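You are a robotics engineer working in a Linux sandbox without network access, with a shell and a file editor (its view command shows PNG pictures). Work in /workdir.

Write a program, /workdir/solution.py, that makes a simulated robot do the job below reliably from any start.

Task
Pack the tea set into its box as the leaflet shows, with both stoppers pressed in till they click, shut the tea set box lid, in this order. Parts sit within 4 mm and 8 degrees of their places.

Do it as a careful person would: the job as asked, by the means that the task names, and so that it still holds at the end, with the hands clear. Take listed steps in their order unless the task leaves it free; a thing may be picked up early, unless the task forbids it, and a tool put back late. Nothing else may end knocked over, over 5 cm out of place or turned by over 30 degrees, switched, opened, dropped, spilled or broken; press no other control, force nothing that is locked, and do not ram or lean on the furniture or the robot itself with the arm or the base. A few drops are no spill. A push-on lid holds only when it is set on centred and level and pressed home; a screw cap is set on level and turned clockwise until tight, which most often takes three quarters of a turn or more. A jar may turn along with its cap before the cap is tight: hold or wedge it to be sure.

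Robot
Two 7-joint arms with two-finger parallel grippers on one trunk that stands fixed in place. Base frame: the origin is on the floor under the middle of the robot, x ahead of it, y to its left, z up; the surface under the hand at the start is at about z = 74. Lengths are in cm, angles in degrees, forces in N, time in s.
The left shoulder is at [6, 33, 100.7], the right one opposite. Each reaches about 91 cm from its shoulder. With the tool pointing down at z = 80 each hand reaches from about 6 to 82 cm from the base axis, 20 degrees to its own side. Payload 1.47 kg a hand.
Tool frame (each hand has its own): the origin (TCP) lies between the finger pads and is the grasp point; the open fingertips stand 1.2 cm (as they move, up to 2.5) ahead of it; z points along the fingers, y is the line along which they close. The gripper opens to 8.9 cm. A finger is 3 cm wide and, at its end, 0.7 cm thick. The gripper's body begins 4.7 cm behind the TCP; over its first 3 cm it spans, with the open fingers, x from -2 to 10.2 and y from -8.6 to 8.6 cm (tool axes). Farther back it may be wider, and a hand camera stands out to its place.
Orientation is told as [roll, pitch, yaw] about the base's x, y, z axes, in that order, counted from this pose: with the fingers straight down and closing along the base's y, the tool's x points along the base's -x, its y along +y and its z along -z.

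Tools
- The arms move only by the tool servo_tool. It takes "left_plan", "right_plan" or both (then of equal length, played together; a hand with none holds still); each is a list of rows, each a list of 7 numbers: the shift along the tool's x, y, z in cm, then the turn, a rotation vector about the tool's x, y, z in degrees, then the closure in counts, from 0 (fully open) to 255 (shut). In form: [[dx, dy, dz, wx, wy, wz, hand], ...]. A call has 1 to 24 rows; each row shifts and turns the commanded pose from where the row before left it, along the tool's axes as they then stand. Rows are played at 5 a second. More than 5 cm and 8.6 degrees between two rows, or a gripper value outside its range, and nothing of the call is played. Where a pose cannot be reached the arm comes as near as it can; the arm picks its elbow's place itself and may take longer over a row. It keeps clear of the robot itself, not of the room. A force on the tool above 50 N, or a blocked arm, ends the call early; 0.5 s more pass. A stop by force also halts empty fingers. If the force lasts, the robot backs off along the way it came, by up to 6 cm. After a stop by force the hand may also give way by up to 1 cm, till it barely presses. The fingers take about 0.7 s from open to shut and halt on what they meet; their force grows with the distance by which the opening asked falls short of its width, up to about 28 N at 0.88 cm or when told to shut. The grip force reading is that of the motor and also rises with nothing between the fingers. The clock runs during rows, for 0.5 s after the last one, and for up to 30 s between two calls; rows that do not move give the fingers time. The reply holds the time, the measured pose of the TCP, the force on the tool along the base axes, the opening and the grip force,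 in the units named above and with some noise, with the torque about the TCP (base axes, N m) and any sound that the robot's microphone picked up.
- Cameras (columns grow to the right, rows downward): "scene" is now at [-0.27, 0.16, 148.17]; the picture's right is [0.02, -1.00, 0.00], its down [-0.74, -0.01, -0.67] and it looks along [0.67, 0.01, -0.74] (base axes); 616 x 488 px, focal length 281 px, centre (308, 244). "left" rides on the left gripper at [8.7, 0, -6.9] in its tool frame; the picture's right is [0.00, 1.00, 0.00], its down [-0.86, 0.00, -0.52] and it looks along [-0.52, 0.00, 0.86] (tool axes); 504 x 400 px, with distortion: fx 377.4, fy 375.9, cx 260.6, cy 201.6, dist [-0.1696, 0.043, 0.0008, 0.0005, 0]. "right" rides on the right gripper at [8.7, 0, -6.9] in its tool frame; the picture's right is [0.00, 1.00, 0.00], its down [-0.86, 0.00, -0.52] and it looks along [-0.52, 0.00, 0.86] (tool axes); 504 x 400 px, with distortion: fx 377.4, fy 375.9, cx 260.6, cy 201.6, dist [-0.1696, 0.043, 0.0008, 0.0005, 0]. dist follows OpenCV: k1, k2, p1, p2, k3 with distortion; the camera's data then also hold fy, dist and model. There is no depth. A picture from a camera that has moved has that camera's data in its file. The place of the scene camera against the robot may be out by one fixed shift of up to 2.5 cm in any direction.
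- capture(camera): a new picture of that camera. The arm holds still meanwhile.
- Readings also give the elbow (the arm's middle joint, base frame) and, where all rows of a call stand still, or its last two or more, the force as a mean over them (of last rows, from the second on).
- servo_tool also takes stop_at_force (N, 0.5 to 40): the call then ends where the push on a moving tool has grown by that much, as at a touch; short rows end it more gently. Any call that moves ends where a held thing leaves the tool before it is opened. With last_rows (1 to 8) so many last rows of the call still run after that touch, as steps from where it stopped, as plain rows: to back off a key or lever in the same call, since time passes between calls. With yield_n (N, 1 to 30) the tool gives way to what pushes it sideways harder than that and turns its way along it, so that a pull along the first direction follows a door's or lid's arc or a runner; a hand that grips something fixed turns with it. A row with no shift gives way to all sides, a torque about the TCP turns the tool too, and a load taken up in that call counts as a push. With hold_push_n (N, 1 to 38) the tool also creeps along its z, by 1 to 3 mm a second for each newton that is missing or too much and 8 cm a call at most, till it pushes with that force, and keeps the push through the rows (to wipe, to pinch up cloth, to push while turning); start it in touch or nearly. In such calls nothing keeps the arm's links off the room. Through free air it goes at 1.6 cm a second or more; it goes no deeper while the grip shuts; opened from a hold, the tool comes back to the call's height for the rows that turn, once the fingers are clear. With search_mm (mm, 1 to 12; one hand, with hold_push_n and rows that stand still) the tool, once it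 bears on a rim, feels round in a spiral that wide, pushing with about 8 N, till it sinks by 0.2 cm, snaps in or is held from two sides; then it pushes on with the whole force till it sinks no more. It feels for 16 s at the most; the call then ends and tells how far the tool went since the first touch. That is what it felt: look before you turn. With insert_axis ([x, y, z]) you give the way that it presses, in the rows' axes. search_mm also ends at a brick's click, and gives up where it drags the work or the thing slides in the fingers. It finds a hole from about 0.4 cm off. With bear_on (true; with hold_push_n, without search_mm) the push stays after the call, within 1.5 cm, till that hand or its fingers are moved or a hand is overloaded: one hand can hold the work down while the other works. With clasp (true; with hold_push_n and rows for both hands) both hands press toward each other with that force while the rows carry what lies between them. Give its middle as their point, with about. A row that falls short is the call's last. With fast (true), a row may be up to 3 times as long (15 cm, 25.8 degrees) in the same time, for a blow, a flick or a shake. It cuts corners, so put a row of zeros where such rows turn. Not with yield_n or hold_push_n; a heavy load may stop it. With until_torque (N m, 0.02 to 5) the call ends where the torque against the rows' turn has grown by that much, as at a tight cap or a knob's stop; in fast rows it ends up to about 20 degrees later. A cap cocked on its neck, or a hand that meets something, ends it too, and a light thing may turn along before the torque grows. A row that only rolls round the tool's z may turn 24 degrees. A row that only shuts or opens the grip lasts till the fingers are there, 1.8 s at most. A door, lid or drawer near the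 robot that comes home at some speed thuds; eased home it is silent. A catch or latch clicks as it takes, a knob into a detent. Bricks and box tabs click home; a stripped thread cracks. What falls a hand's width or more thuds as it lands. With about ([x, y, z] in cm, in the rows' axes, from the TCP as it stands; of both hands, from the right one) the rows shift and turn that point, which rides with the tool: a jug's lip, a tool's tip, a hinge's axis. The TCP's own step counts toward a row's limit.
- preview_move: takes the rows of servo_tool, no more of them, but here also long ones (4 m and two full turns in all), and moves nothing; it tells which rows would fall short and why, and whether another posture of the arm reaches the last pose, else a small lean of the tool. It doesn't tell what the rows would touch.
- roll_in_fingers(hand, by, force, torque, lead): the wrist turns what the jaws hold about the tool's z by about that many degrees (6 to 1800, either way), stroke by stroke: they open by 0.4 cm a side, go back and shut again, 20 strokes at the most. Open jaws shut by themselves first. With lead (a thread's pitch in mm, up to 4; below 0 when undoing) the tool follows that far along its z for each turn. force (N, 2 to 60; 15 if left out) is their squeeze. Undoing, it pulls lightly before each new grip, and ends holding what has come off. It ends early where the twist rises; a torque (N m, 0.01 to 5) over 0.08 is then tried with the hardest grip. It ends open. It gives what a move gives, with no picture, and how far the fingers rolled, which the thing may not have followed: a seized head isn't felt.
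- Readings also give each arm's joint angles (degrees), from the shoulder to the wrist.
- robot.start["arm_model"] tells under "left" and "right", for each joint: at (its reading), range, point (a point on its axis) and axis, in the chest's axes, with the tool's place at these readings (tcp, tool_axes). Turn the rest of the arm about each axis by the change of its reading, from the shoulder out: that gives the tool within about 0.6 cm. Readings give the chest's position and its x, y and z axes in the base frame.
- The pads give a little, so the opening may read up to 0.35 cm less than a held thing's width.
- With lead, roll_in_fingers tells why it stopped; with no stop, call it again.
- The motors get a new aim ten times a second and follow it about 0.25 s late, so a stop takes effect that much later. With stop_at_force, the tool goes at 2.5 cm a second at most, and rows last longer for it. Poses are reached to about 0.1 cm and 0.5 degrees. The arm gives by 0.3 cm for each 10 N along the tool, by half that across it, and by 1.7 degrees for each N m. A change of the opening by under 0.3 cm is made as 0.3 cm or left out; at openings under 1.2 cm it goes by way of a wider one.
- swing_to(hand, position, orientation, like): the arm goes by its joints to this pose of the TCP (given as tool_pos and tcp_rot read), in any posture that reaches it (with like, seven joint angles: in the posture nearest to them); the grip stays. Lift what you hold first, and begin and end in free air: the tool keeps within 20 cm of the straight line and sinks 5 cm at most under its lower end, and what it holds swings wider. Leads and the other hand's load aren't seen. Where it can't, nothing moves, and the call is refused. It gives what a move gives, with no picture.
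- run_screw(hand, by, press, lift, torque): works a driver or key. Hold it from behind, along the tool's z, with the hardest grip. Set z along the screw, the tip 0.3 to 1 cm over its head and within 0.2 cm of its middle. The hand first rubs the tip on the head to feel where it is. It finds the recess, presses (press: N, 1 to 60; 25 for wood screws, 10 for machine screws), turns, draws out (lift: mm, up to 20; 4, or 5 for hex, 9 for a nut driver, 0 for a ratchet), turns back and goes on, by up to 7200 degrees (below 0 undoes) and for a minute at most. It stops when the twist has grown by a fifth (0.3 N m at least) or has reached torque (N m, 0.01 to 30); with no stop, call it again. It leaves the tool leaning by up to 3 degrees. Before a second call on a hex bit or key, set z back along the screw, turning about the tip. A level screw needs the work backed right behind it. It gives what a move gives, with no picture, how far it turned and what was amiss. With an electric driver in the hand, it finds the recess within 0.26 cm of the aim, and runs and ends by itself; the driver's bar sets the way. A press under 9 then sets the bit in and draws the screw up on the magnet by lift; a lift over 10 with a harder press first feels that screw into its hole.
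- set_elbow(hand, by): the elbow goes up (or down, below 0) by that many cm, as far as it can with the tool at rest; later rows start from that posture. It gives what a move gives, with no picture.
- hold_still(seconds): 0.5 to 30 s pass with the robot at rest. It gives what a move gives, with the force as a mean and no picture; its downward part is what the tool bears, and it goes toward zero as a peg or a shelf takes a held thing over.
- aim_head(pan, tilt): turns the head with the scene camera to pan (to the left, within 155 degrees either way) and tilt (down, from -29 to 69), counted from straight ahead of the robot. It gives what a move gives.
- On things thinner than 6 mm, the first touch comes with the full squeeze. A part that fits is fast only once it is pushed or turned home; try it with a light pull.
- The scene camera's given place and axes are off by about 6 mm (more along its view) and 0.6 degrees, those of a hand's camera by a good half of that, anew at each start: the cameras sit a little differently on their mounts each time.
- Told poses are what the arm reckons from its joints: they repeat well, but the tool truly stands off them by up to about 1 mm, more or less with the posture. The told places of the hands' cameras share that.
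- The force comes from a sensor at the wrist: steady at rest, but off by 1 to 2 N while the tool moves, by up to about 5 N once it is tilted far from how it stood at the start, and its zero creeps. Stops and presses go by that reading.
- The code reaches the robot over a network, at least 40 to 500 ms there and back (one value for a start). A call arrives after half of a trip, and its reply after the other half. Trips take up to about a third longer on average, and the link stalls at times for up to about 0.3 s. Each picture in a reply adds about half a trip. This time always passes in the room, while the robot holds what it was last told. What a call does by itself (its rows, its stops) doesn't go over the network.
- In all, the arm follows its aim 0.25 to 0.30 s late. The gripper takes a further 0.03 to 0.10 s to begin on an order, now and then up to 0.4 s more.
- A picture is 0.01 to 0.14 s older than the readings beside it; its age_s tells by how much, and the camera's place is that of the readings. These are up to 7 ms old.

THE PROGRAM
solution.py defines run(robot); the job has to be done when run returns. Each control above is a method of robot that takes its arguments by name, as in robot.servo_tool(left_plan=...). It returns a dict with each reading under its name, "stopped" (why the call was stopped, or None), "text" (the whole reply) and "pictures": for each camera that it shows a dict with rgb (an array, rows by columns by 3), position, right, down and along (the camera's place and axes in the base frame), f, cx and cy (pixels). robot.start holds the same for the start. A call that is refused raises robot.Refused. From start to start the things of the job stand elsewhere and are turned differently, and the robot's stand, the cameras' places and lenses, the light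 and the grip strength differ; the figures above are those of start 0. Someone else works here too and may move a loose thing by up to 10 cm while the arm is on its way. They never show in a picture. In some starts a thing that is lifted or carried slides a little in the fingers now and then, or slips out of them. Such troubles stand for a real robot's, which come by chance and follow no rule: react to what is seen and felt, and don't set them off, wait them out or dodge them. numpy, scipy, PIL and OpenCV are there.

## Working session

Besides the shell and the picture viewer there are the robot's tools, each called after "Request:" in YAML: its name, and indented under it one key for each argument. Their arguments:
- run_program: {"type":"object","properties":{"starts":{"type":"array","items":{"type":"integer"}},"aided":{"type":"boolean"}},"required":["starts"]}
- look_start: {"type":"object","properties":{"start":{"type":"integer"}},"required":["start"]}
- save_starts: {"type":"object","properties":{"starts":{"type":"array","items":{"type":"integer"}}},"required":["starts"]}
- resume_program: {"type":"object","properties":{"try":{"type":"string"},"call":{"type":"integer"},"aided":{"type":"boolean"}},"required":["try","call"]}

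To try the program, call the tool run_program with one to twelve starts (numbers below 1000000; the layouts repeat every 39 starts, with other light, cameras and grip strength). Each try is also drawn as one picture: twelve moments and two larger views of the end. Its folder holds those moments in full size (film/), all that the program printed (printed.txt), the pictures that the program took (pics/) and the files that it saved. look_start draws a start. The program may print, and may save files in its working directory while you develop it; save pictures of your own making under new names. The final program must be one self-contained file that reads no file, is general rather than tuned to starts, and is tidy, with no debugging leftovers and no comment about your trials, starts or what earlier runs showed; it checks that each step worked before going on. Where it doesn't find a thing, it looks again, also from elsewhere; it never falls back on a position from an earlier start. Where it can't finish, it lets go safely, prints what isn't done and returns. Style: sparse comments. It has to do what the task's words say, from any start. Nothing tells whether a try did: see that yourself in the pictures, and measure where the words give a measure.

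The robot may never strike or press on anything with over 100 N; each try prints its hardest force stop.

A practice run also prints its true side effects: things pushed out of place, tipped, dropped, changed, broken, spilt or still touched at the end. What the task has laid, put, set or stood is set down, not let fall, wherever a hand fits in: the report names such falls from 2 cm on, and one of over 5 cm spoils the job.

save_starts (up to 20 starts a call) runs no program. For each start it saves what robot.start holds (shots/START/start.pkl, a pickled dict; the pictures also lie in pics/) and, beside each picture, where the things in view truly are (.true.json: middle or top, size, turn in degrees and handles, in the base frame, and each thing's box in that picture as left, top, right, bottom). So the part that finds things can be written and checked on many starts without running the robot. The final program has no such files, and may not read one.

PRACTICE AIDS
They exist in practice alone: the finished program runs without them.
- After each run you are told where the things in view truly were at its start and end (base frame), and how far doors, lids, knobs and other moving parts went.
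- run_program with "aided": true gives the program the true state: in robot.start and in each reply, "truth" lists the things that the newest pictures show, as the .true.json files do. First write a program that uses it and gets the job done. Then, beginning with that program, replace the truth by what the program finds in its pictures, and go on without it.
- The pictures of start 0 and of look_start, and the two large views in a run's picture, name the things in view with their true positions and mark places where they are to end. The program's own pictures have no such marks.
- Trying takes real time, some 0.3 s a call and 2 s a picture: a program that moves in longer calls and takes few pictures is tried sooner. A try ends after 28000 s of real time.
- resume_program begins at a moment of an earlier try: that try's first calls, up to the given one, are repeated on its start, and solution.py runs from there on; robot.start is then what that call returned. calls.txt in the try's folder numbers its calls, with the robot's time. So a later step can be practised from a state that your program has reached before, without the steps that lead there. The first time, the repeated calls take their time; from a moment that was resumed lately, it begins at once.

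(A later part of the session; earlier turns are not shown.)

```bash
cd /workdir/dev; cat > c19.py <<'EOF'
from ed import *
sub(G,'''        except (Mishap, self.robot.Refused) as mishap:
''','''        except Exception as mishap:
''')
sub(G,'''                with suppress(Mishap, self.robot.Refused):
''','''                with suppress(Exception):
''')
sub(G,'''        if not parts:
            raise Mishap(f'no {seat.kind.name} was found')
''','''        if not parts:
            self.tries[seat] += 2
            raise Mishap(f'no {seat.kind.name} was found')
''')
sub(G,'''        world, tries = self.world, Counter()
''','''        world, tries = self.world, self.tries
''')
sub(G,'''        self.head_error, self.origins, self.resettings = np.zeros(3), {}, Counter()
''','''        self.head_error, self.tries, self.resettings = np.zeros(3), Counter(), Counter()
        self.origins = {}       # for each arm, the part that it took last and how
''')
sub(T,'''    _say('!!', *a); _print(''','''    if sys.exc_info()[0] not in (None, Mishap): _say(traceback.format_exc()); _print('BUG', traceback.format_exc()[-250:])
    _say('!!', *a); _print(''')
EOF
python3 c19.py; cat >> trace.py <<'EOF'
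_rec = _Packer.recover
def _recover(self, arm):
    try: return _rec(self, arm)
    except Exception as e:
        _say('!! in recover', traceback.format_exc()[-600:]); _print('in recover:', repr(e)[:100]); raise
_Packer.recover = _recover
EOF
./build.sh; cat sumrun.py; sleep 500; cat /tmp/mock_all.txt
```

```text
import sys,glob,re,ast,numpy as np
for d in sorted(glob.glob('/workdir/runs/%s*/trace.txt'%sys.argv[1]),key=lambda d:int(d.split('start')[1].split('/')[0])):
    L=open(d).read().split('\n');n=0;out=[];kind=''
    for l in L:
        m=re.match(r'(\d+) ',l)
        if m: n=int(m[1])
        if '## reach_for' in l: kind=l.split("'")[1]
        if l.startswith('!!') and 'is packed' not in l: out.append('%d%s'%(n,l[1:70].replace('Setback: the ','')))
        if '## feel_down (array' in l: out.append('%d rim %s'%(n,kind))
        if 'left the tool' in l: out.append('%d LEFT TOOL'%n)
        elif re.search('stopped',l) and 'as much as was asked' not in l and m: out.append('%d STOP %s'%(n,l[l.index('stopped'):][:70]))
        if 'heard: thud' in l: out.append('%d thud'%n)
        m=re.search(r"## sits_well \('(.*?)', (\w+).*\('true', (\[.*?\]), 'yaw', (\S+), 'tilt', (\S+),",l)
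        if m:
            e=np.array(ast.literal_eval(m[3]))
            if np.linalg.norm(e)>0.3 or abs(int(m[4]))>4 or int(m[5])>3 or m[2]=='False': out.append('%d sit %s %s %s y%s t%s'%(n,m[1],m[2],m[3],m[4],m[5]))
    s=int(d.split('start')[1].split('/')[0]);print('%d(%d) %d calls:'%(s,s%39,n),' | '.join(out))
0 calls 317 pics 64 cpu 28 lid 0  S:pot lidx2 | Lr20 | Ll0 | !317 The tea set is packed and the lid is shut.
1 calls 281 pics 61 cpu 26 lid 0  S:pot | Lr0 | !281 The tea set is packed and the lid is shut.
2 calls 277 pics 60 cpu 24 lid 0  Lr0 | !277 The tea set is packed and the lid is shut.
3 calls 305 pics 67 cpu 24 lid 0  S:pitcher | S:scoop | hook r -25 | Lr92 | Ll0 | !305 The tea set is packed and the lid is shut.
4 calls 271 pics 58 cpu 25 lid 0  Lr0 | !271 The tea set is packed and the lid is shut.
5 calls 285 pics 61 cpu 24 lid 0  S:scoop | hook r -15 | Ll0 | !285 The tea set is packed and the lid is shut.
6 calls 318 pics 65 cpu 27 lid 0  S:potx2 | Lr45 | Ll0 | !318 The tea set is packed and the lid is shut.
7 calls 344 pics 68 cpu 22 lid 0  S:white caddy | S:white stopperx2 | Lr45 | S:cup | Ll0 | !344 The tea set is packed and the lid is shut.
8 calls 363 pics 70 cpu 27 lid 0  S:black stopper | S:pot lidx2 | Lr20 | S:cup | Lr0 | !363 The tea set is packed and the lid is shut.
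9 calls 305 pics 61 cpu 24 lid 0  S:cupx2 | Lr45 | Ll0 | !305 The tea set is packed and the lid is shut.
10 calls 314 pics 61 cpu 26 lid 0  S:tea petx2 | Lr20 | Ll0 | !314 The tea set is packed and the lid is shut.
11 calls 279 pics 59 cpu 23 lid 0  Lr92 | Ll0 | !279 The tea set is packed and the lid is shut.
12 calls 309 pics 63 cpu 26 lid 0  S:black caddyx2 | Lr20 | Lr0 | !309 The tea set is packed and the lid is shut.
13 calls 269 pics 59 cpu 22 lid 0  Ll0 | !269 The tea set is packed and the lid is shut.
14 calls 184 pics 38 cpu 20 lid 108 LEFT ['scoop', 'tea pet', 'cup', 'cup', 'cup', 'cup', 'cup', 'cup'] S:potx2 | Lr20 | S:scoopx5 | !182 Setback: no hand can get a close lookx4 | !184 Not done: the scoop is not packed; the tea pet is not packed; the cup is not packed; the cup is not packed; the cup is not packed; the cup is not packed; the cup is not packed; the cup is not packed; the lid is not shut | ABORT
15 calls 367 pics 70 cpu 35 lid 0  S:white caddy | S:pot | S:tea petx2 | Ll60x2 | Lr45 | Ll108 | Lr0 | !367 The tea set is packed and the lid is shut.
16 calls 306 pics 62 cpu 28 lid 0  S:pitcherx2 | Ll45 | Ll0 | unreached [36. -1. 79.  0. 40.]x2 | !306 The tea set is packed and the lid is shut.
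17 calls 260 pics 59 cpu 21 lid 0  Ll0 | !260 The tea set is packed and the lid is shut.
18 calls 267 pics 60 cpu 22 lid 0  Ll0 | !267 The tea set is packed and the lid is shut.
19 calls 350 pics 65 cpu 26 lid 0  S:pitcherx2 | Ll20 | S:cup | S:lid rest | Ll0 | !350 The tea set is packed and the lid is shut.
20 calls 349 pics 68 cpu 29 lid 0  S:pitcher | S:white stopperx2 | Ll20 | Ll0 | !349 The tea set is packed and the lid is shut.
21 calls 275 pics 60 cpu 27 lid 0  Ll0 | !275 The tea set is packed and the lid is shut.
22 calls 323 pics 64 cpu 32 lid 0  S:pot lidx2 | Lr45 | Lr0 | !323 The tea set is packed and the lid is shut.
23 calls 336 pics 66 cpu 31 lid 0  S:white caddyx2 | Ll20 | S:pitcher | Ll0 | !336 The tea set is packed and the lid is shut.
24 calls 264 pics 59 cpu 23 lid 0  Ll0 | !264 The tea set is packed and the lid is shut.
25 calls 203 pics 44 cpu 23 lid 108 LEFT ['scoop', 'tea pet', 'cup', 'cup', 'cup', 'cup', 'cup', 'cup'] S:scoopx7 | Ll20 | stroke r | !197 Setback: the scoop cannot be reachedx2 | !201 Setback: the scoop cannot be reachedx2 | !203 Not done: the scoop is not packed; the tea pet is not packed; the cup is not packed; the cup is not packed; the cup is not packed; the cup is not packed; the cup is not packed; the cup is not packed; the lid is not shut | ABORT
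26 calls 277 pics 59 cpu 23 lid 0  Lr92 | Ll0 | !277 The tea set is packed and the lid is shut.
27 calls 329 pics 68 cpu 32 lid 0  S:pitcherx2 | Lr20 | S:cup | Ll0 | !329 The tea set is packed and the lid is shut.
28 calls 273 pics 59 cpu 24 lid 0  Lr0 | !273 The tea set is packed and the lid is shut.
29 calls 273 pics 60 cpu 25 lid 0  Ll0 | unreached [36. -1. 79.  0. 40.]x2 | !273 The tea set is packed and the lid is shut.
30 calls 282 pics 62 cpu 27 lid 0  S:scoop | hook r -20 | Lr0 | unreached [44.  0. 79. -5. 40.]x2 | !282 The tea set is packed and the lid is shut.
31 calls 327 pics 65 cpu 30 lid 0  S:black stopper | S:pot lidx2 | Lr20 | Ll0 | !327 The tea set is packed and the lid is shut.
32 calls 435 pics 93 cpu 34 lid 0  S:pitcherx2 | Ll20 | Lr20x2 | S:pot lidx2 | Ll0 | !435 The tea set is packed and the lid is shut.
33 calls 319 pics 61 cpu 27 lid 0  S:strainerx2 | Ll20 | Lr0 | !319 The tea set is packed and the lid is shut.
34 calls 319 pics 64 cpu 29 lid 0  S:cupx2 | Lr20 | Ll0 | !319 The tea set is packed and the lid is shut.
35 calls 283 pics 62 cpu 31 lid 0  S:scoop | Ll0 | !283 The tea set is packed and the lid is shut.
36 calls 285 pics 65 cpu 31 lid 0  S:pot lid | Ll0 | !285 The tea set is packed and the lid is shut.
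```

```bash
cd /workdir/dev; tail -2 /tmp/mock_all.txt; cat > d3.py <<'EOF'
from tlid3 import *
for n in map(int,sys.argv[1:]):
  R,p=setup(n);w=p.world;pl=p.planner;print('layout',n,w.box[:2,3],round(yaw_of(w.box)),'front',w.front,'leaflet',w.leaflet[:2,3])
  for k,T in R.parts: print('   ',k.name,T[:2,3],round(yaw_of(T)),'local',apply(inverse(w.box),T[:3,3])[:2])
EOF
./py d3.py 14 25; ls ../shots/14/pics ../shots/25/pics; python3 -c "
import cv2,numpy as np
a=[cv2.resize(cv2.imread(f'/workdir/shots/{n}/pics/000_scene.png')[40:330,100:520],None,fx=1.7,fy=1.7) for n in (14,25)]
cv2.imwrite('v.png',np.hstack(a))"
```

```text
36 calls 285 pics 65 cpu 31 lid 0  S:pot lid | Ll0 | !285 The tea set is packed and the lid is shut.
37 calls 293 pics 63 cpu 30 lid 0  S:pot lid | Lr92 | Ll0 | !293 The tea set is packed and the lid is shut.
layout 14 [60. 14.] -90 front 37.5 leaflet [ 99. -30.]
    black caddy [73.4 49. ] 0 local [-35.   13.4]
    white caddy [ 47.  -27.7] 0 local [ 41.7 -13. ]
    pot [81.3 32.4] -18 local [-18.4  21.3]
    pot lid [64.6 38.9] -103 local [-24.9   4.6]
    pitcher [ 58.3 -30.5] 64 local [44.5 -1.7]
    strainer [ 79.5 -26. ] 0 local [40.  19.5]
    cup [47.6 39.6] 0 local [-25.6 -12.4]
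    cup [54.5 49.8] 0 local [-35.8  -5.5]
    cup [44.1 23.9] 0 local [ -9.9 -15.9]
    cup [44.3 -4.2] 0 local [ 18.2 -15.7]
    cup [ 56.1 -20. ] 0 local [34.  -3.9]
    cup [43.2  7.4] 0 local [  6.6 -16.8]
    tea pet [56.3 39.5] -159 local [-25.5  -3.7]
    lid rest [62.3 -9.6] 0 local [23.6  2.3]
    scoop [80.  -9.2] -92 local [23.2 20. ]
    white stopper [38. 16.] 0 local [ -2. -22.]
    black stopper [36.  2.] 0 local [ 12. -24.]
layout 25 [60.  4.] -90 front 38.0 leaflet [ 96.5 -41. ]
    black caddy [42.8 14.6] 0 local [-10.6 -17.2]
    white caddy [ 47.  -41.6] 0 local [ 45.6 -13. ]
    black stopper [45.1 29.9] 0 local [-25.9 -14.9]
    white stopper [ 76.8 -33.1] 0 local [37.1 16.8]
    pot [86.  34.2] -166 local [-30.2  26. ]
    pot lid [52.8 41.2] -78 local [-37.2  -7.2]
    pitcher [ 50.2 -23.4] -149 local [27.4 -9.8]
    strainer [ 62.7 -25. ] 0 local [29.   2.7]
    cup [56.7 27.8] 0 local [-23.8  -3.3]
    cup [72.6 37.7] 0 local [-33.7  12.6]
    cup [43.1 38.6] 0 local [-34.6 -16.9]
    cup [ 80.8 -17.7] 0 local [21.7 20.8]
    cup [ 73.3 -40. ] 0 local [44.  13.3]
    cup [ 64.5 -34.5] 0 local [38.5  4.5]
    tea pet [59.2 40. ] 164 local [-36.   -0.8]
    lid rest [ 57.8 -36.9] 0 local [40.9 -2.2]
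    scoop [ 88.2 -11.7] 90 local [15.7 28.2]
../shots/14/pics:
000_left.json
000_left.png
000_left.true.json
000_right.json
000_right.png
000_right.true.json
000_scene.json
000_scene.png
000_scene.true.json

../shots/25/pics:
000_left.json
000_left.png
000_left.true.json
000_right.json
000_right.png
000_right.true.json
000_scene.json
000_scene.png
000_scene.true.json
```

View /workdir/dev/v.png

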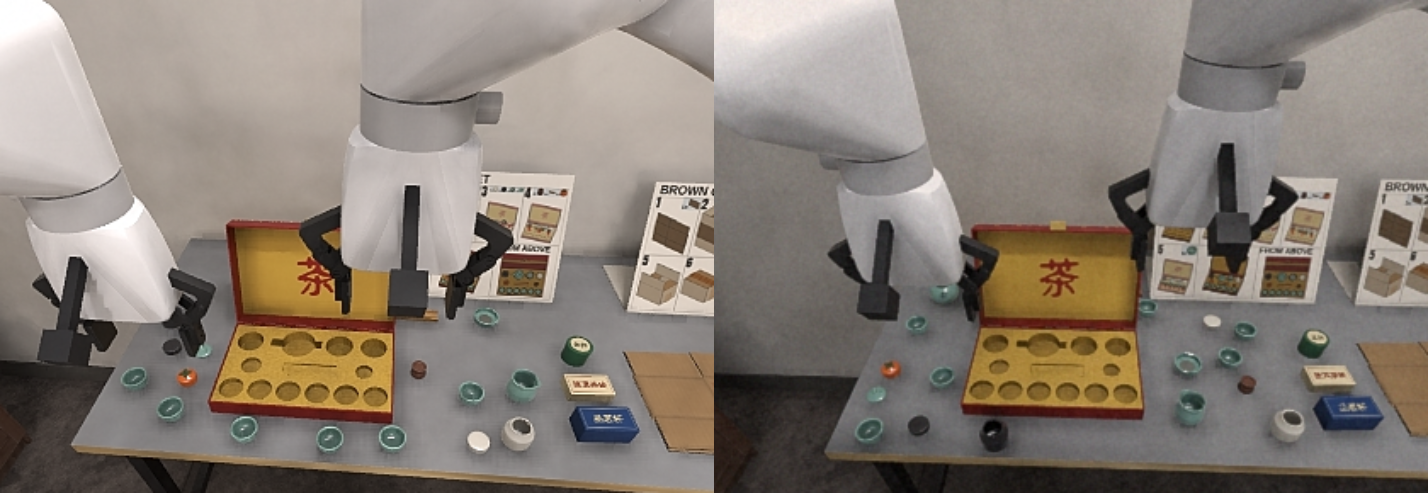

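```bash
cd /workdir/dev; cat > c20.py <<'EOF'
from ed import *
sub(G,'''        options = [(arm, state) for arm in self.free_arms()
                   for state in self.viewpoints(arm, np.tile(point, (300, 1)), distance)
                   if self.world.in_view(self.imagine(arm, state), point[None])[0]]
        if not options:
            raise Mishap('no hand can get a close look')
        arm, state = min(options, key=lambda option: effort(*option))
        self.travel(arm, state, OPEN)
        return self.look(arm)
''','''        for farther in (0, 5, 10, 17):
            options = [(arm, state) for arm in self.free_arms()
                       for state in self.viewpoints(arm, np.tile(point, (300, 1)), distance + farther)
                       if self.world.in_view(self.imagine(arm, state), point[None])[0]]
            if options:
                arm, state = min(options, key=lambda option: effort(*option))
                self.travel(arm, state, OPEN)
                return self.look(arm)
        raise Mishap('no hand can get a close look')
''')
sub(G,'''        elif not any(self.stage(part, seat) or self.clear_behind_lid(part) for part in parts):
''','''        elif not any(self.stage(part, seat) or self.clear_behind_lid(part) or self.make_room(part) for part in parts):
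''')
sub(G,'''    def tow(self, part):''','''    def make_room(self, wanted):
        """Move away a part that stands close by."""
        near = [part for part in self.world.loose() if part is not wanted and part.sure and self.seat_for(part)
                and norm(part.at - wanted.at) < wanted.kind.extent + 9]
        return any(self.stage(part, self.seat_for(part)) for part in sorted(near, key=lambda part: norm(part.at - wanted.at)))

    def tow(self, part):''')
EOF
python3 c20.py; ./py mock.py 14 25
```

```text
14 calls 324 pics 65 cpu 41 lid 0  S:potx2 | Lr20 | S:scoopx2 | hook r -20 | Ll0 | !324 The tea set is packed and the lid is shut.
25 calls 381 pics 71 cpu 39 lid 0  S:scoopx7 | Ll20 | stroke r | S:cup | Ll45 | hook r -30 | Lr0 | unreached [46.  4. 79.  0. 40.]x2 | !381 The tea set is packed and the lid is shut.
```

```bash
cd /workdir/dev; ./build.sh
```

```text
(no output)
```

Request:
run_program:
  starts: [54,65,42,50,53,64,69,76]
  aided: true

```text
start 54: the program ran to its end; ended at 1013 s after 622 calls; force stops 0; side effects: none; picture: runs/045_start54/film.png
truly, at the start (base frame, cm): tea set box middle [71.9, 11.3, 75.8], turned 1.0 degrees; celadon pot middle [60.8, 35.7, 76.4], turned 95.0 degrees; celadon pot lid middle [46.4, 14.6, 75.4], turned -75.0 degrees; celadon pitcher middle [41.0, -35.6, 76.6], turned -74.0 degrees; celadon strainer middle [62.1, -34.7, 75.2], turned 93.0 degrees; small caddy middle [44.4, 37.3, 76.5], turned 51.0 degrees; small caddy middle [59.8, -45.4, 76.5], turned -51.0 degrees; celadon cup middle [36.7, 8.9, 75.5], turned 135.0 degrees; celadon cup middle [35.7, 40.6, 75.5], turned -112.0 degrees; celadon cup middle [34.6, 32.7, 75.5], turned -9.0 degrees; celadon cup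 middle [49.6, -6.3, 75.5], turned -54.0 degrees; celadon cup middle [45.4, -24.7, 75.5], turned 138.0 degrees; celadon cup middle [36.9, -25.1, 75.5], turned 81.0 degrees; clay lid rest middle [34.3, -17.2, 75.3], turned -112.0 degrees; bamboo scoop middle [68.7, -11.2, 74.7], turned 43.0 degrees; caddy stopper middle [42.9, 21.4, 75.1], turned -24.0 degrees
truly, at the end (base frame, cm): tea set box middle [72.4, 10.4, 75.8], turned 3.0 degrees; celadon pot middle [68.4, 16.1, 77.2], turned 4.0 degrees; celadon pot lid middle [69.1, 16.1, 80.0], turned 4.0 degrees; small caddy middle [58.3, 15.5, 77.3], turned 54.0 degrees; caddy stopper middle [58.3, 15.5, 80.1], turned -21.0 degrees; tea set box lid middle [72.4, 10.3, 81.1], turned to -0.0 degrees (shut 0.0, open 108.0); cup box middle [40.5, -54.5, 76.2], turned -87.0 degrees; tea brick middle [50.0, -54.5, 75.3], turned -87.0 degrees
truly, parts that move: tea set box lid turns from 0 (shut) to 108 (open) degrees: -0 at the start, -0 to -0 on the way, -0 at the end
[621] The tea set is packed and the lid is shut.
calls 621 pics 109 cpu 73

start 65: the program ran to its end; ended at 718 s after 369 calls; force stops 0; side effects: none; picture: runs/045_start65/film.png
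truly, at the start (base frame, cm): tea set box middle [72.0, -0.9, 75.8], turned -91.0 degrees; celadon pot middle [72.7, 32.5, 76.4], turned 60.0 degrees; celadon pot lid middle [51.9, 8.4, 75.4], turned 6.0 degrees; celadon pitcher middle [60.0, -42.7, 76.6], turned 7.0 degrees; celadon strainer middle [41.3, -28.8, 75.2], turned 16.0 degrees; small caddy middle [61.5, 31.2, 76.5], turned 119.0 degrees; small caddy middle [61.2, -33.9, 76.5], turned -179.0 degrees; celadon cup middle [55.7, 22.3, 75.5], turned 107.0 degrees; celadon cup middle [47.4, 29.3, 75.5], turned 150.0 degrees; celadon cup middle [46.0, 20.5, 75.5], turned 134.0 degrees; celadon cup middle [46.3, -37.9, 75.5], turned -33.0 degrees; celadon cup middle [44.8, 4.0, 75.5], turned -101.0 degrees; celadon cup middle [55.6, -23.3, 75.5], turned 76.0 degrees; clay tea pet middle [52.1, 39.6, 75.4], turned 109.0 degrees; clay lid rest middle [73.3, -44.8, 75.3], turned 102.0 degrees; bamboo scoop middle [74.7, -32.2, 74.7], turned -110.0 degrees
truly, at the end (base frame, cm): tea set box middle [71.3, -1.1, 75.8], turned -89.0 degrees; celadon pot middle [77.2, 2.6, 77.2], turned -89.0 degrees; celadon pot lid middle [77.1, 1.9, 80.0], turned -88.0 degrees; celadon pitcher middle [77.5, -7.0, 77.4], turned -88.0 degrees; small caddy middle [77.2, 12.6, 77.3], turned 90.0 degrees; tea set box lid middle [71.3, -1.1, 81.1], turned to -0.0 degrees (shut 0.0, open 108.0); cup box middle [50.5, -59.5, 76.2], turned -87.0 degrees
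truly, parts that move: tea set box lid turns from 0 (shut) to 108 (open) degrees: -0 at the start, -0 to -0 on the way, -0 at the end
[369] The tea set is packed and the lid is shut.
calls 369 pics 72 cpu 37

start 42: the program ran to its end; ended at 594 s after 380 calls; force stops 0; side effects: none; picture: runs/045_start42/film.png
truly, at the start (base frame, cm): tea set box middle [70.0, 4.5, 75.8], turned -94.0 degrees; celadon pot middle [86.0, 35.2, 76.4], turned -88.0 degrees; celadon pot lid middle [68.9, 29.1, 75.4], turned -174.0 degrees; celadon pitcher middle [72.2, -20.6, 76.6], turned 83.0 degrees; celadon strainer middle [78.0, -40.3, 75.2], turned -128.0 degrees; small caddy middle [74.1, 38.5, 76.5], turned -108.0 degrees; small caddy middle [51.4, -30.0, 76.5], turned -132.0 degrees; celadon cup middle [51.5, 43.2, 75.5], turned 24.0 degrees; celadon cup middle [75.5, 30.0, 75.5], turned 177.0 degrees; celadon cup middle [48.0, 27.4, 75.5], turned 100.0 degrees; celadon cup middle [55.6, -20.2, 75.5], turned 75.0 degrees; celadon cup middle [73.2, -29.4, 75.5], turned -53.0 degrees; celadon cup middle [61.8, -34.0, 75.5], turned 179.0 degrees; clay tea pet middle [64.6, 42.2, 75.4], turned 24.0 degrees; clay lid rest middle [52.8, -40.8, 75.3], turned 54.0 degrees; bamboo scoop middle [81.9, -28.5, 74.7], turned -92.0 degrees
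truly, at the end (base frame, cm): tea set box middle [70.0, 4.5, 75.8], turned -94.0 degrees; celadon pot middle [76.2, 7.8, 77.2], turned -93.0 degrees; celadon pot lid middle [76.1, 7.0, 80.0], turned -94.0 degrees; celadon pitcher middle [75.5, -1.9, 77.4], turned -93.0 degrees; celadon strainer middle [75.6, -1.9, 80.2], turned -117.0 degrees; small caddy middle [76.8, 17.7, 77.3], turned -141.0 degrees; small caddy middle [75.2, -9.5, 77.3], turned -104.0 degrees; celadon cup middle [63.5, 13.8, 77.4], turned -10.0 degrees; celadon cup middle [63.2, 8.1, 77.4], turned 172.0 degrees; celadon cup middle [62.7, 2.1, 77.4], turned 144.0 degrees; celadon cup middle [62.3, -3.8, 77.4], turned 176.0 degrees; clay lid rest middle [68.4, -7.4, 77.5], turned 64.0 degrees; bamboo scoop middle [68.5, 4.2, 77.5], turned -94.0 degrees; caddy stopper middle [76.8, 17.7, 80.1], turned 91.0 degrees; caddy stopper middle [75.2, -9.5, 80.1], turned 130.0 degrees; tea set box lid middle [69.9, 4.5, 81.1], turned to -0.0 degrees (shut 0.0, open 108.0)
truly, parts that move: tea set box lid turns from 0 (shut) to 108 (open) degrees: -0 at the start, -0 to -0 on the way, -0 at the end
[380] The tea set is packed and the lid is shut.
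calls 380 pics 73 cpu 35

start 50: the program ran to its end; ended at 905 s after 555 calls; force stops 0; side effects: none; picture: runs/045_start50/film.png
truly, at the start (base frame, cm): tea set box middle [65.5, 3.0, 75.8], turned -95.0 degrees; celadon pot middle [70.2, 39.4, 76.4], turned 163.0 degrees; celadon pot lid middle [46.1, 8.2, 75.4], turned 92.0 degrees; celadon pitcher middle [70.8, -25.9, 76.6], turned -101.0 degrees; celadon strainer middle [74.6, -38.0, 75.2], turned -146.0 degrees; small caddy middle [44.7, 38.4, 76.5], turned 50.0 degrees; small caddy middle [53.3, -24.1, 76.5], turned 0.0 degrees; celadon cup middle [52.2, 27.3, 75.5], turned -125.0 degrees; celadon cup middle [58.7, 40.2, 75.5], turned 121.0 degrees; celadon cup middle [43.6, 28.8, 75.5], turned -160.0 degrees; celadon cup middle [43.3, -22.8, 75.5], turned -167.0 degrees; celadon cup middle [53.8, -31.3, 75.5], turned 175.0 degrees; celadon cup middle [45.5, -5.3, 75.5], turned -76.0 degrees; clay tea pet middle [71.6, 28.7, 75.4], turned -25.0 degrees; clay lid rest middle [53.4, -39.4, 75.3], turned -178.0 degrees; bamboo scoop middle [77.6, -23.9, 74.7], turned -93.0 degrees
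truly, at the end (base frame, cm): tea set box middle [65.1, 2.6, 75.8], turned -95.0 degrees; celadon pot middle [71.4, 5.6, 77.2], turned -95.0 degrees; celadon pot lid middle [46.1, 8.2, 75.4], turned 92.0 degrees; celadon pitcher middle [70.8, -25.9, 76.6], turned -101.0 degrees; celadon strainer middle [74.6, -38.0, 75.2], turned -146.0 degrees; small caddy middle [72.3, 15.7, 77.3], turned 15.0 degrees; small caddy middle [70.0, -11.6, 77.3], turned 24.0 degrees; celadon cup middle [52.2, 27.3, 75.5], turned -125.0 degrees; celadon cup middle [58.7, 40.2, 75.5], turned 121.0 degrees; celadon cup middle [43.6, 28.8, 75.5], turned -160.0 degrees; celadon cup middle [43.3, -22.8, 75.5], turned -167.0 degrees; celadon cup middle [53.8, -31.3, 75.5], turned 175.0 degrees; celadon cup middle [45.5, -5.3, 75.5], turned -76.0 degrees; clay tea pet middle [71.6, 28.7, 75.4], turned -25.0 degrees; clay lid rest middle [53.4, -39.4, 75.3], turned -178.0 degrees; bamboo scoop middle [77.6, -23.9, 74.7], turned -93.0 degrees
[333] Setback: no pitcher was found
[535] Setback: no pitcher was found
aborted
calls 555 pics 150 cpu 72

start 53: the program ran to its end; ended at 536 s after 330 calls; force stops 6, the hardest at 74 N; side effects: boxed cups tipped; gs stopper1 on the floor; boxed cups on the floor; sample tin was pushed out of place; tea brick was pushed out of place; boxed cups was pushed out of place; picture: runs/045_start53/film.png
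truly, at the start (base frame, cm): tea set box middle [60.0, 14.0, 75.8], turned -90.0 degrees; celadon pot middle [81.3, 32.4, 76.4], turned -18.0 degrees; celadon pot lid middle [64.6, 38.9, 75.4], turned -103.0 degrees; celadon pitcher middle [58.2, -30.5, 76.6], turned 64.0 degrees; celadon strainer middle [79.5, -26.0, 75.2], turned -6.0 degrees; small caddy middle [73.4, 48.9, 76.5], turned -104.0 degrees; small caddy middle [47.0, -27.7, 76.5], turned -89.0 degrees; celadon cup middle [47.6, 39.5, 75.5], turned -77.0 degrees; celadon cup middle [54.5, 49.8, 75.5], turned 134.0 degrees; celadon cup middle [44.1, 23.9, 75.5], turned -5.0 degrees; celadon cup middle [44.3, -4.2, 75.5], turned 11.0 degrees; celadon cup middle [56.1, -20.0, 75.5], turned 73.0 degrees; celadon cup middle [43.2, 7.4, 75.5], turned 14.0 degrees; clay tea pet middle [56.3, 39.4, 75.4], turned -159.0 degrees; clay lid rest middle [62.2, -9.7, 75.3], turned 176.0 degrees; bamboo scoop middle [80.0, -9.2, 74.7], turned -92.0 degrees
truly, at the end (base frame, cm): tea set box middle [32.4, -45.7, 89.3], turned -127.0 degrees; celadon pot middle [79.6, 27.0, 76.4], turned -10.0 degrees; celadon pot lid middle [64.6, 38.9, 75.4], turned -103.0 degrees; celadon pitcher middle [33.8, -50.7, 96.0], turned -130.0 degrees; celadon strainer middle [79.5, -26.0, 75.2], turned -6.0 degrees; small caddy middle [44.4, -36.9, 86.4], turned -99.0 degrees; small caddy middle [29.8, -56.0, 99.6], turned -127.0 degrees; celadon cup middle [47.6, 39.5, 75.5], turned -77.0 degrees; celadon cup middle [54.5, 49.8, 75.5], turned 134.0 degrees; celadon cup middle [47.9, 24.4, 75.5], turned 63.0 degrees; celadon cup middle [50.5, -16.9, 75.5], turned 23.0 degrees; celadon cup middle [51.6, 4.7, 75.5], turned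 91.0 degrees; clay tea pet middle [56.3, 39.4, 75.4], turned -159.0 degrees; clay lid rest middle [63.4, -12.1, 75.3], turned -180.0 degrees; bamboo scoop middle [80.0, -9.2, 74.7], turned -92.0 degrees; caddy stopper middle [64.6, 45.8, 75.1], turned 40.0 degrees
[109] Setback: the black caddy does not go into its place
[173] Setback: the pot is not where it was seen
[248] Setback: the fingers missed the lid
[275] Setback: the fingers missed the lid
[324] Setback: the right hand did not arrive: stopped (right hand): the force on the tool passed its limit at 56 N (the readings are from after the stop); the commanded pose is now the measured one
[325] Setback: the right hand did not arrive: stopped (right hand): the force on the tool passed its limit at 70 N (the readings are from after the stop); the commanded pose is now the measured one
[326] Setback: the right hand did not arrive: stopped (right hand): the force on the tool passed its limit at 62 N (the readings are from after the stop); the commanded pose is now the measured one
[327] Setback: the right hand did not arrive: stopped (right hand): the force on the tool passed its limit at 57 N (the readings are from after the stop); the commanded pose is now the measured one
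[328] Setback: the right hand did not arrive: stopped (right hand): the force on the tool passed its limit at 74 N (the readings are from after the stop); the commanded pose is now the measured one
[329] Setback: the right hand did not arrive: stopped (right hand): the force on the tool passed its limit at 54 N (the readings are from after the stop); the commanded pose is now the measured one
aborted
calls 330 pics 87 cpu 48

start 64: the program ran to its end; ended at 789 s after 506 calls; force stops 0; side effects: none; picture: runs/045_start64/film.png
truly, at the start (base frame, cm): tea set box middle [60.0, 4.0, 75.8], turned -90.0 degrees; celadon pot middle [86.0, 34.3, 76.4], turned -166.0 degrees; celadon pot lid middle [52.8, 41.2, 75.4], turned -78.0 degrees; celadon pitcher middle [50.2, -23.3, 76.6], turned -149.0 degrees; celadon strainer middle [62.7, -25.0, 75.2], turned 20.0 degrees; small caddy middle [42.8, 14.6, 76.5], turned -7.0 degrees; small caddy middle [47.0, -41.6, 76.5], turned 118.0 degrees; celadon cup middle [56.7, 27.8, 75.5], turned 43.0 degrees; celadon cup middle [72.6, 37.7, 75.5], turned 9.0 degrees; celadon cup middle [43.1, 38.6, 75.5], turned -51.0 degrees; celadon cup middle [80.8, -17.7, 75.5], turned -84.0 degrees; celadon cup middle [73.4, -40.0, 75.5], turned 0.0 degrees; celadon cup middle [64.6, -34.5, 75.5], turned -167.0 degrees; clay tea pet middle [59.2, 40.0, 75.4], turned 164.0 degrees; clay lid rest middle [57.8, -36.8, 75.3], turned 74.0 degrees; bamboo scoop middle [88.2, -11.7, 74.7], turned 90.0 degrees
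truly, at the end (base frame, cm): tea set box middle [60.0, 4.1, 75.8], turned -90.0 degrees; celadon pot middle [66.0, 7.6, 77.2], turned -90.0 degrees; celadon pot lid middle [66.1, 6.9, 80.0], turned -88.0 degrees; celadon pitcher middle [66.0, -2.1, 77.4], turned -94.0 degrees; celadon strainer middle [66.1, -2.2, 80.2], turned 35.0 degrees; celadon cup middle [53.0, 12.9, 77.4], turned 38.0 degrees; celadon cup middle [53.0, 6.9, 77.4], turned 19.0 degrees; clay tea pet middle [59.1, 16.0, 77.6], turned -179.0 degrees; clay lid rest middle [59.1, -7.9, 77.5], turned 73.0 degrees; bamboo scoop middle [58.8, 3.6, 77.5], turned 90.0 degrees; tea set box lid middle [60.0, 4.1, 81.1], turned to -0.0 degrees (shut 0.0, open 108.0); cup box middle [50.5, -54.5, 76.2], turned -87.0 degrees
truly, parts that move: tea set box lid turns from 0 (shut) to 108 (open) degrees: -0 at the start, -0 to -0 on the way, -0 at the end
[44] Setback: the white caddy is not where it was seen
[506] The tea set is packed and the lid is shut.
calls 506 pics 84 cpu 52

start 69: the program ran to its end; ended at 644 s after 381 calls; force stops 0; side effects: none; picture: runs/045_start69/film.png
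truly, at the start (base frame, cm): tea set box middle [58.1, -1.0, 75.8], turned -95.0 degrees; celadon pot middle [73.7, 31.2, 76.4], turned -111.0 degrees; celadon pot lid middle [41.8, 36.4, 75.4], turned 150.0 degrees; celadon pitcher middle [62.2, -27.2, 76.6], turned -43.0 degrees; celadon strainer middle [70.6, -46.9, 75.2], turned -173.0 degrees; small caddy middle [62.8, 36.1, 76.5], turned 65.0 degrees; small caddy middle [39.8, -45.2, 76.5], turned -76.0 degrees; celadon cup middle [50.6, 23.4, 75.5], turned 92.0 degrees; celadon cup middle [61.8, 22.8, 75.5], turned 85.0 degrees; celadon cup middle [42.1, 28.5, 75.5], turned 100.0 degrees; celadon cup middle [40.2, -17.0, 75.5], turned 26.0 degrees; celadon cup middle [41.5, -36.5, 75.5], turned 20.0 degrees; celadon cup middle [43.7, -27.6, 75.5], turned 143.0 degrees; clay tea pet middle [49.9, 37.5, 75.4], turned 168.0 degrees; clay lid rest middle [54.1, -48.4, 75.3], turned -148.0 degrees; bamboo scoop middle [72.2, -27.9, 74.7], turned 77.0 degrees
truly, at the end (base frame, cm): tea set box middle [58.1, -1.0, 75.8], turned -95.0 degrees; celadon pot middle [64.3, 2.2, 77.2], turned -95.0 degrees; celadon pitcher middle [63.6, -7.5, 77.4], turned -96.0 degrees; small caddy middle [63.0, -15.1, 77.3], turned -66.0 degrees; celadon cup middle [51.3, 2.5, 77.4], turned 101.0 degrees; celadon cup middle [51.9, 8.5, 77.4], turned 172.0 degrees; celadon cup middle [50.9, -3.2, 77.4], turned 51.0 degrees; celadon cup middle [50.3, -9.1, 77.4], turned 138.0 degrees; clay lid rest middle [56.2, -12.9, 77.5], turned -153.0 degrees; bamboo scoop middle [56.8, -1.3, 77.5], turned 85.0 degrees; tea set box lid middle [58.1, -1.0, 81.1], turned to -0.0 degrees (shut 0.0, open 108.0); cup box middle [45.5, -59.5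, 76.2], turned -87.0 degrees
truly, parts that move: tea set box lid turns from 0 (shut) to 108 (open) degrees: -0 at the start, -0 to -0 on the way, -0 at the end
[381] The tea set is packed and the lid is shut.
calls 381 pics 81 cpu 44

start 76: the program ran to its end; ended at 578 s after 379 calls; force stops 0; side effects: none; picture: runs/045_start76/film.png
truly, at the start (base frame, cm): tea set box middle [69.0, 10.2, 75.8], turned -93.0 degrees; celadon pot middle [76.5, 44.8, 76.4], turned -95.0 degrees; celadon pot lid middle [81.1, 34.1, 75.4], turned 84.0 degrees; celadon pitcher middle [51.1, -13.9, 76.6], turned 126.0 degrees; celadon strainer middle [62.2, -25.7, 75.2], turned -81.0 degrees; small caddy middle [67.3, 46.5, 76.5], turned 90.0 degrees; small caddy middle [74.2, -33.5, 76.5], turned -18.0 degrees; celadon cup middle [51.2, 14.4, 75.5], turned -64.0 degrees; celadon cup middle [64.3, 37.8, 75.5], turned -131.0 degrees; celadon cup middle [53.6, 34.5, 75.5], turned -59.0 degrees; celadon cup middle [52.4, -25.7, 75.5], turned 17.0 degrees; celadon cup middle [85.1, -34.9, 75.5], turned 52.0 degrees; celadon cup middle [62.6, -15.2, 75.5], turned 10.0 degrees; clay tea pet middle [60.3, 47.3, 75.4], turned 67.0 degrees; clay lid rest middle [49.5, 2.7, 75.3], turned -144.0 degrees; bamboo scoop middle [75.2, -17.7, 74.7], turned -159.0 degrees
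truly, at the end (base frame, cm): tea set box middle [69.0, 10.3, 75.8], turned -93.0 degrees; celadon pot middle [75.4, 13.5, 77.2], turned -93.0 degrees; celadon pot lid middle [75.2, 12.8, 80.0], turned -95.0 degrees; celadon pitcher middle [74.7, 3.9, 77.4], turned -93.0 degrees; celadon strainer middle [74.7, 3.8, 80.2], turned -84.0 degrees; small caddy middle [75.7, 23.6, 77.3], turned 72.0 degrees; small caddy middle [74.4, -3.7, 77.3], turned -5.0 degrees; celadon cup middle [62.4, 19.4, 77.4], turned -53.0 degrees; celadon cup middle [62.2, 13.5, 77.4], turned -48.0 degrees; celadon cup middle [61.5, 1.7, 77.4], turned 14.0 degrees; celadon cup middle [61.2, -3.9, 77.4], turned 109.0 degrees; celadon cup middle [61.8, 7.6, 77.4], turned 82.0 degrees; bamboo scoop middle [67.7, 9.8, 77.5], turned -93.0 degrees; caddy stopper middle [75.7, 23.6, 80.1], turned -63.0 degrees; caddy stopper middle [74.4, -3.7, 80.1], turned -115.0 degrees; tea set box lid middle [69.0, 10.3, 81.1], turned to -0.0 degrees (shut 0.0, open 108.0)
truly, parts that move: tea set box lid turns from 0 (shut) to 108 (open) degrees: -0 at the start, -0 to -0 on the way, -0 at the end
[379] The tea set is packed and the lid is shut.
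calls 379 pics 73 cpu 37
```

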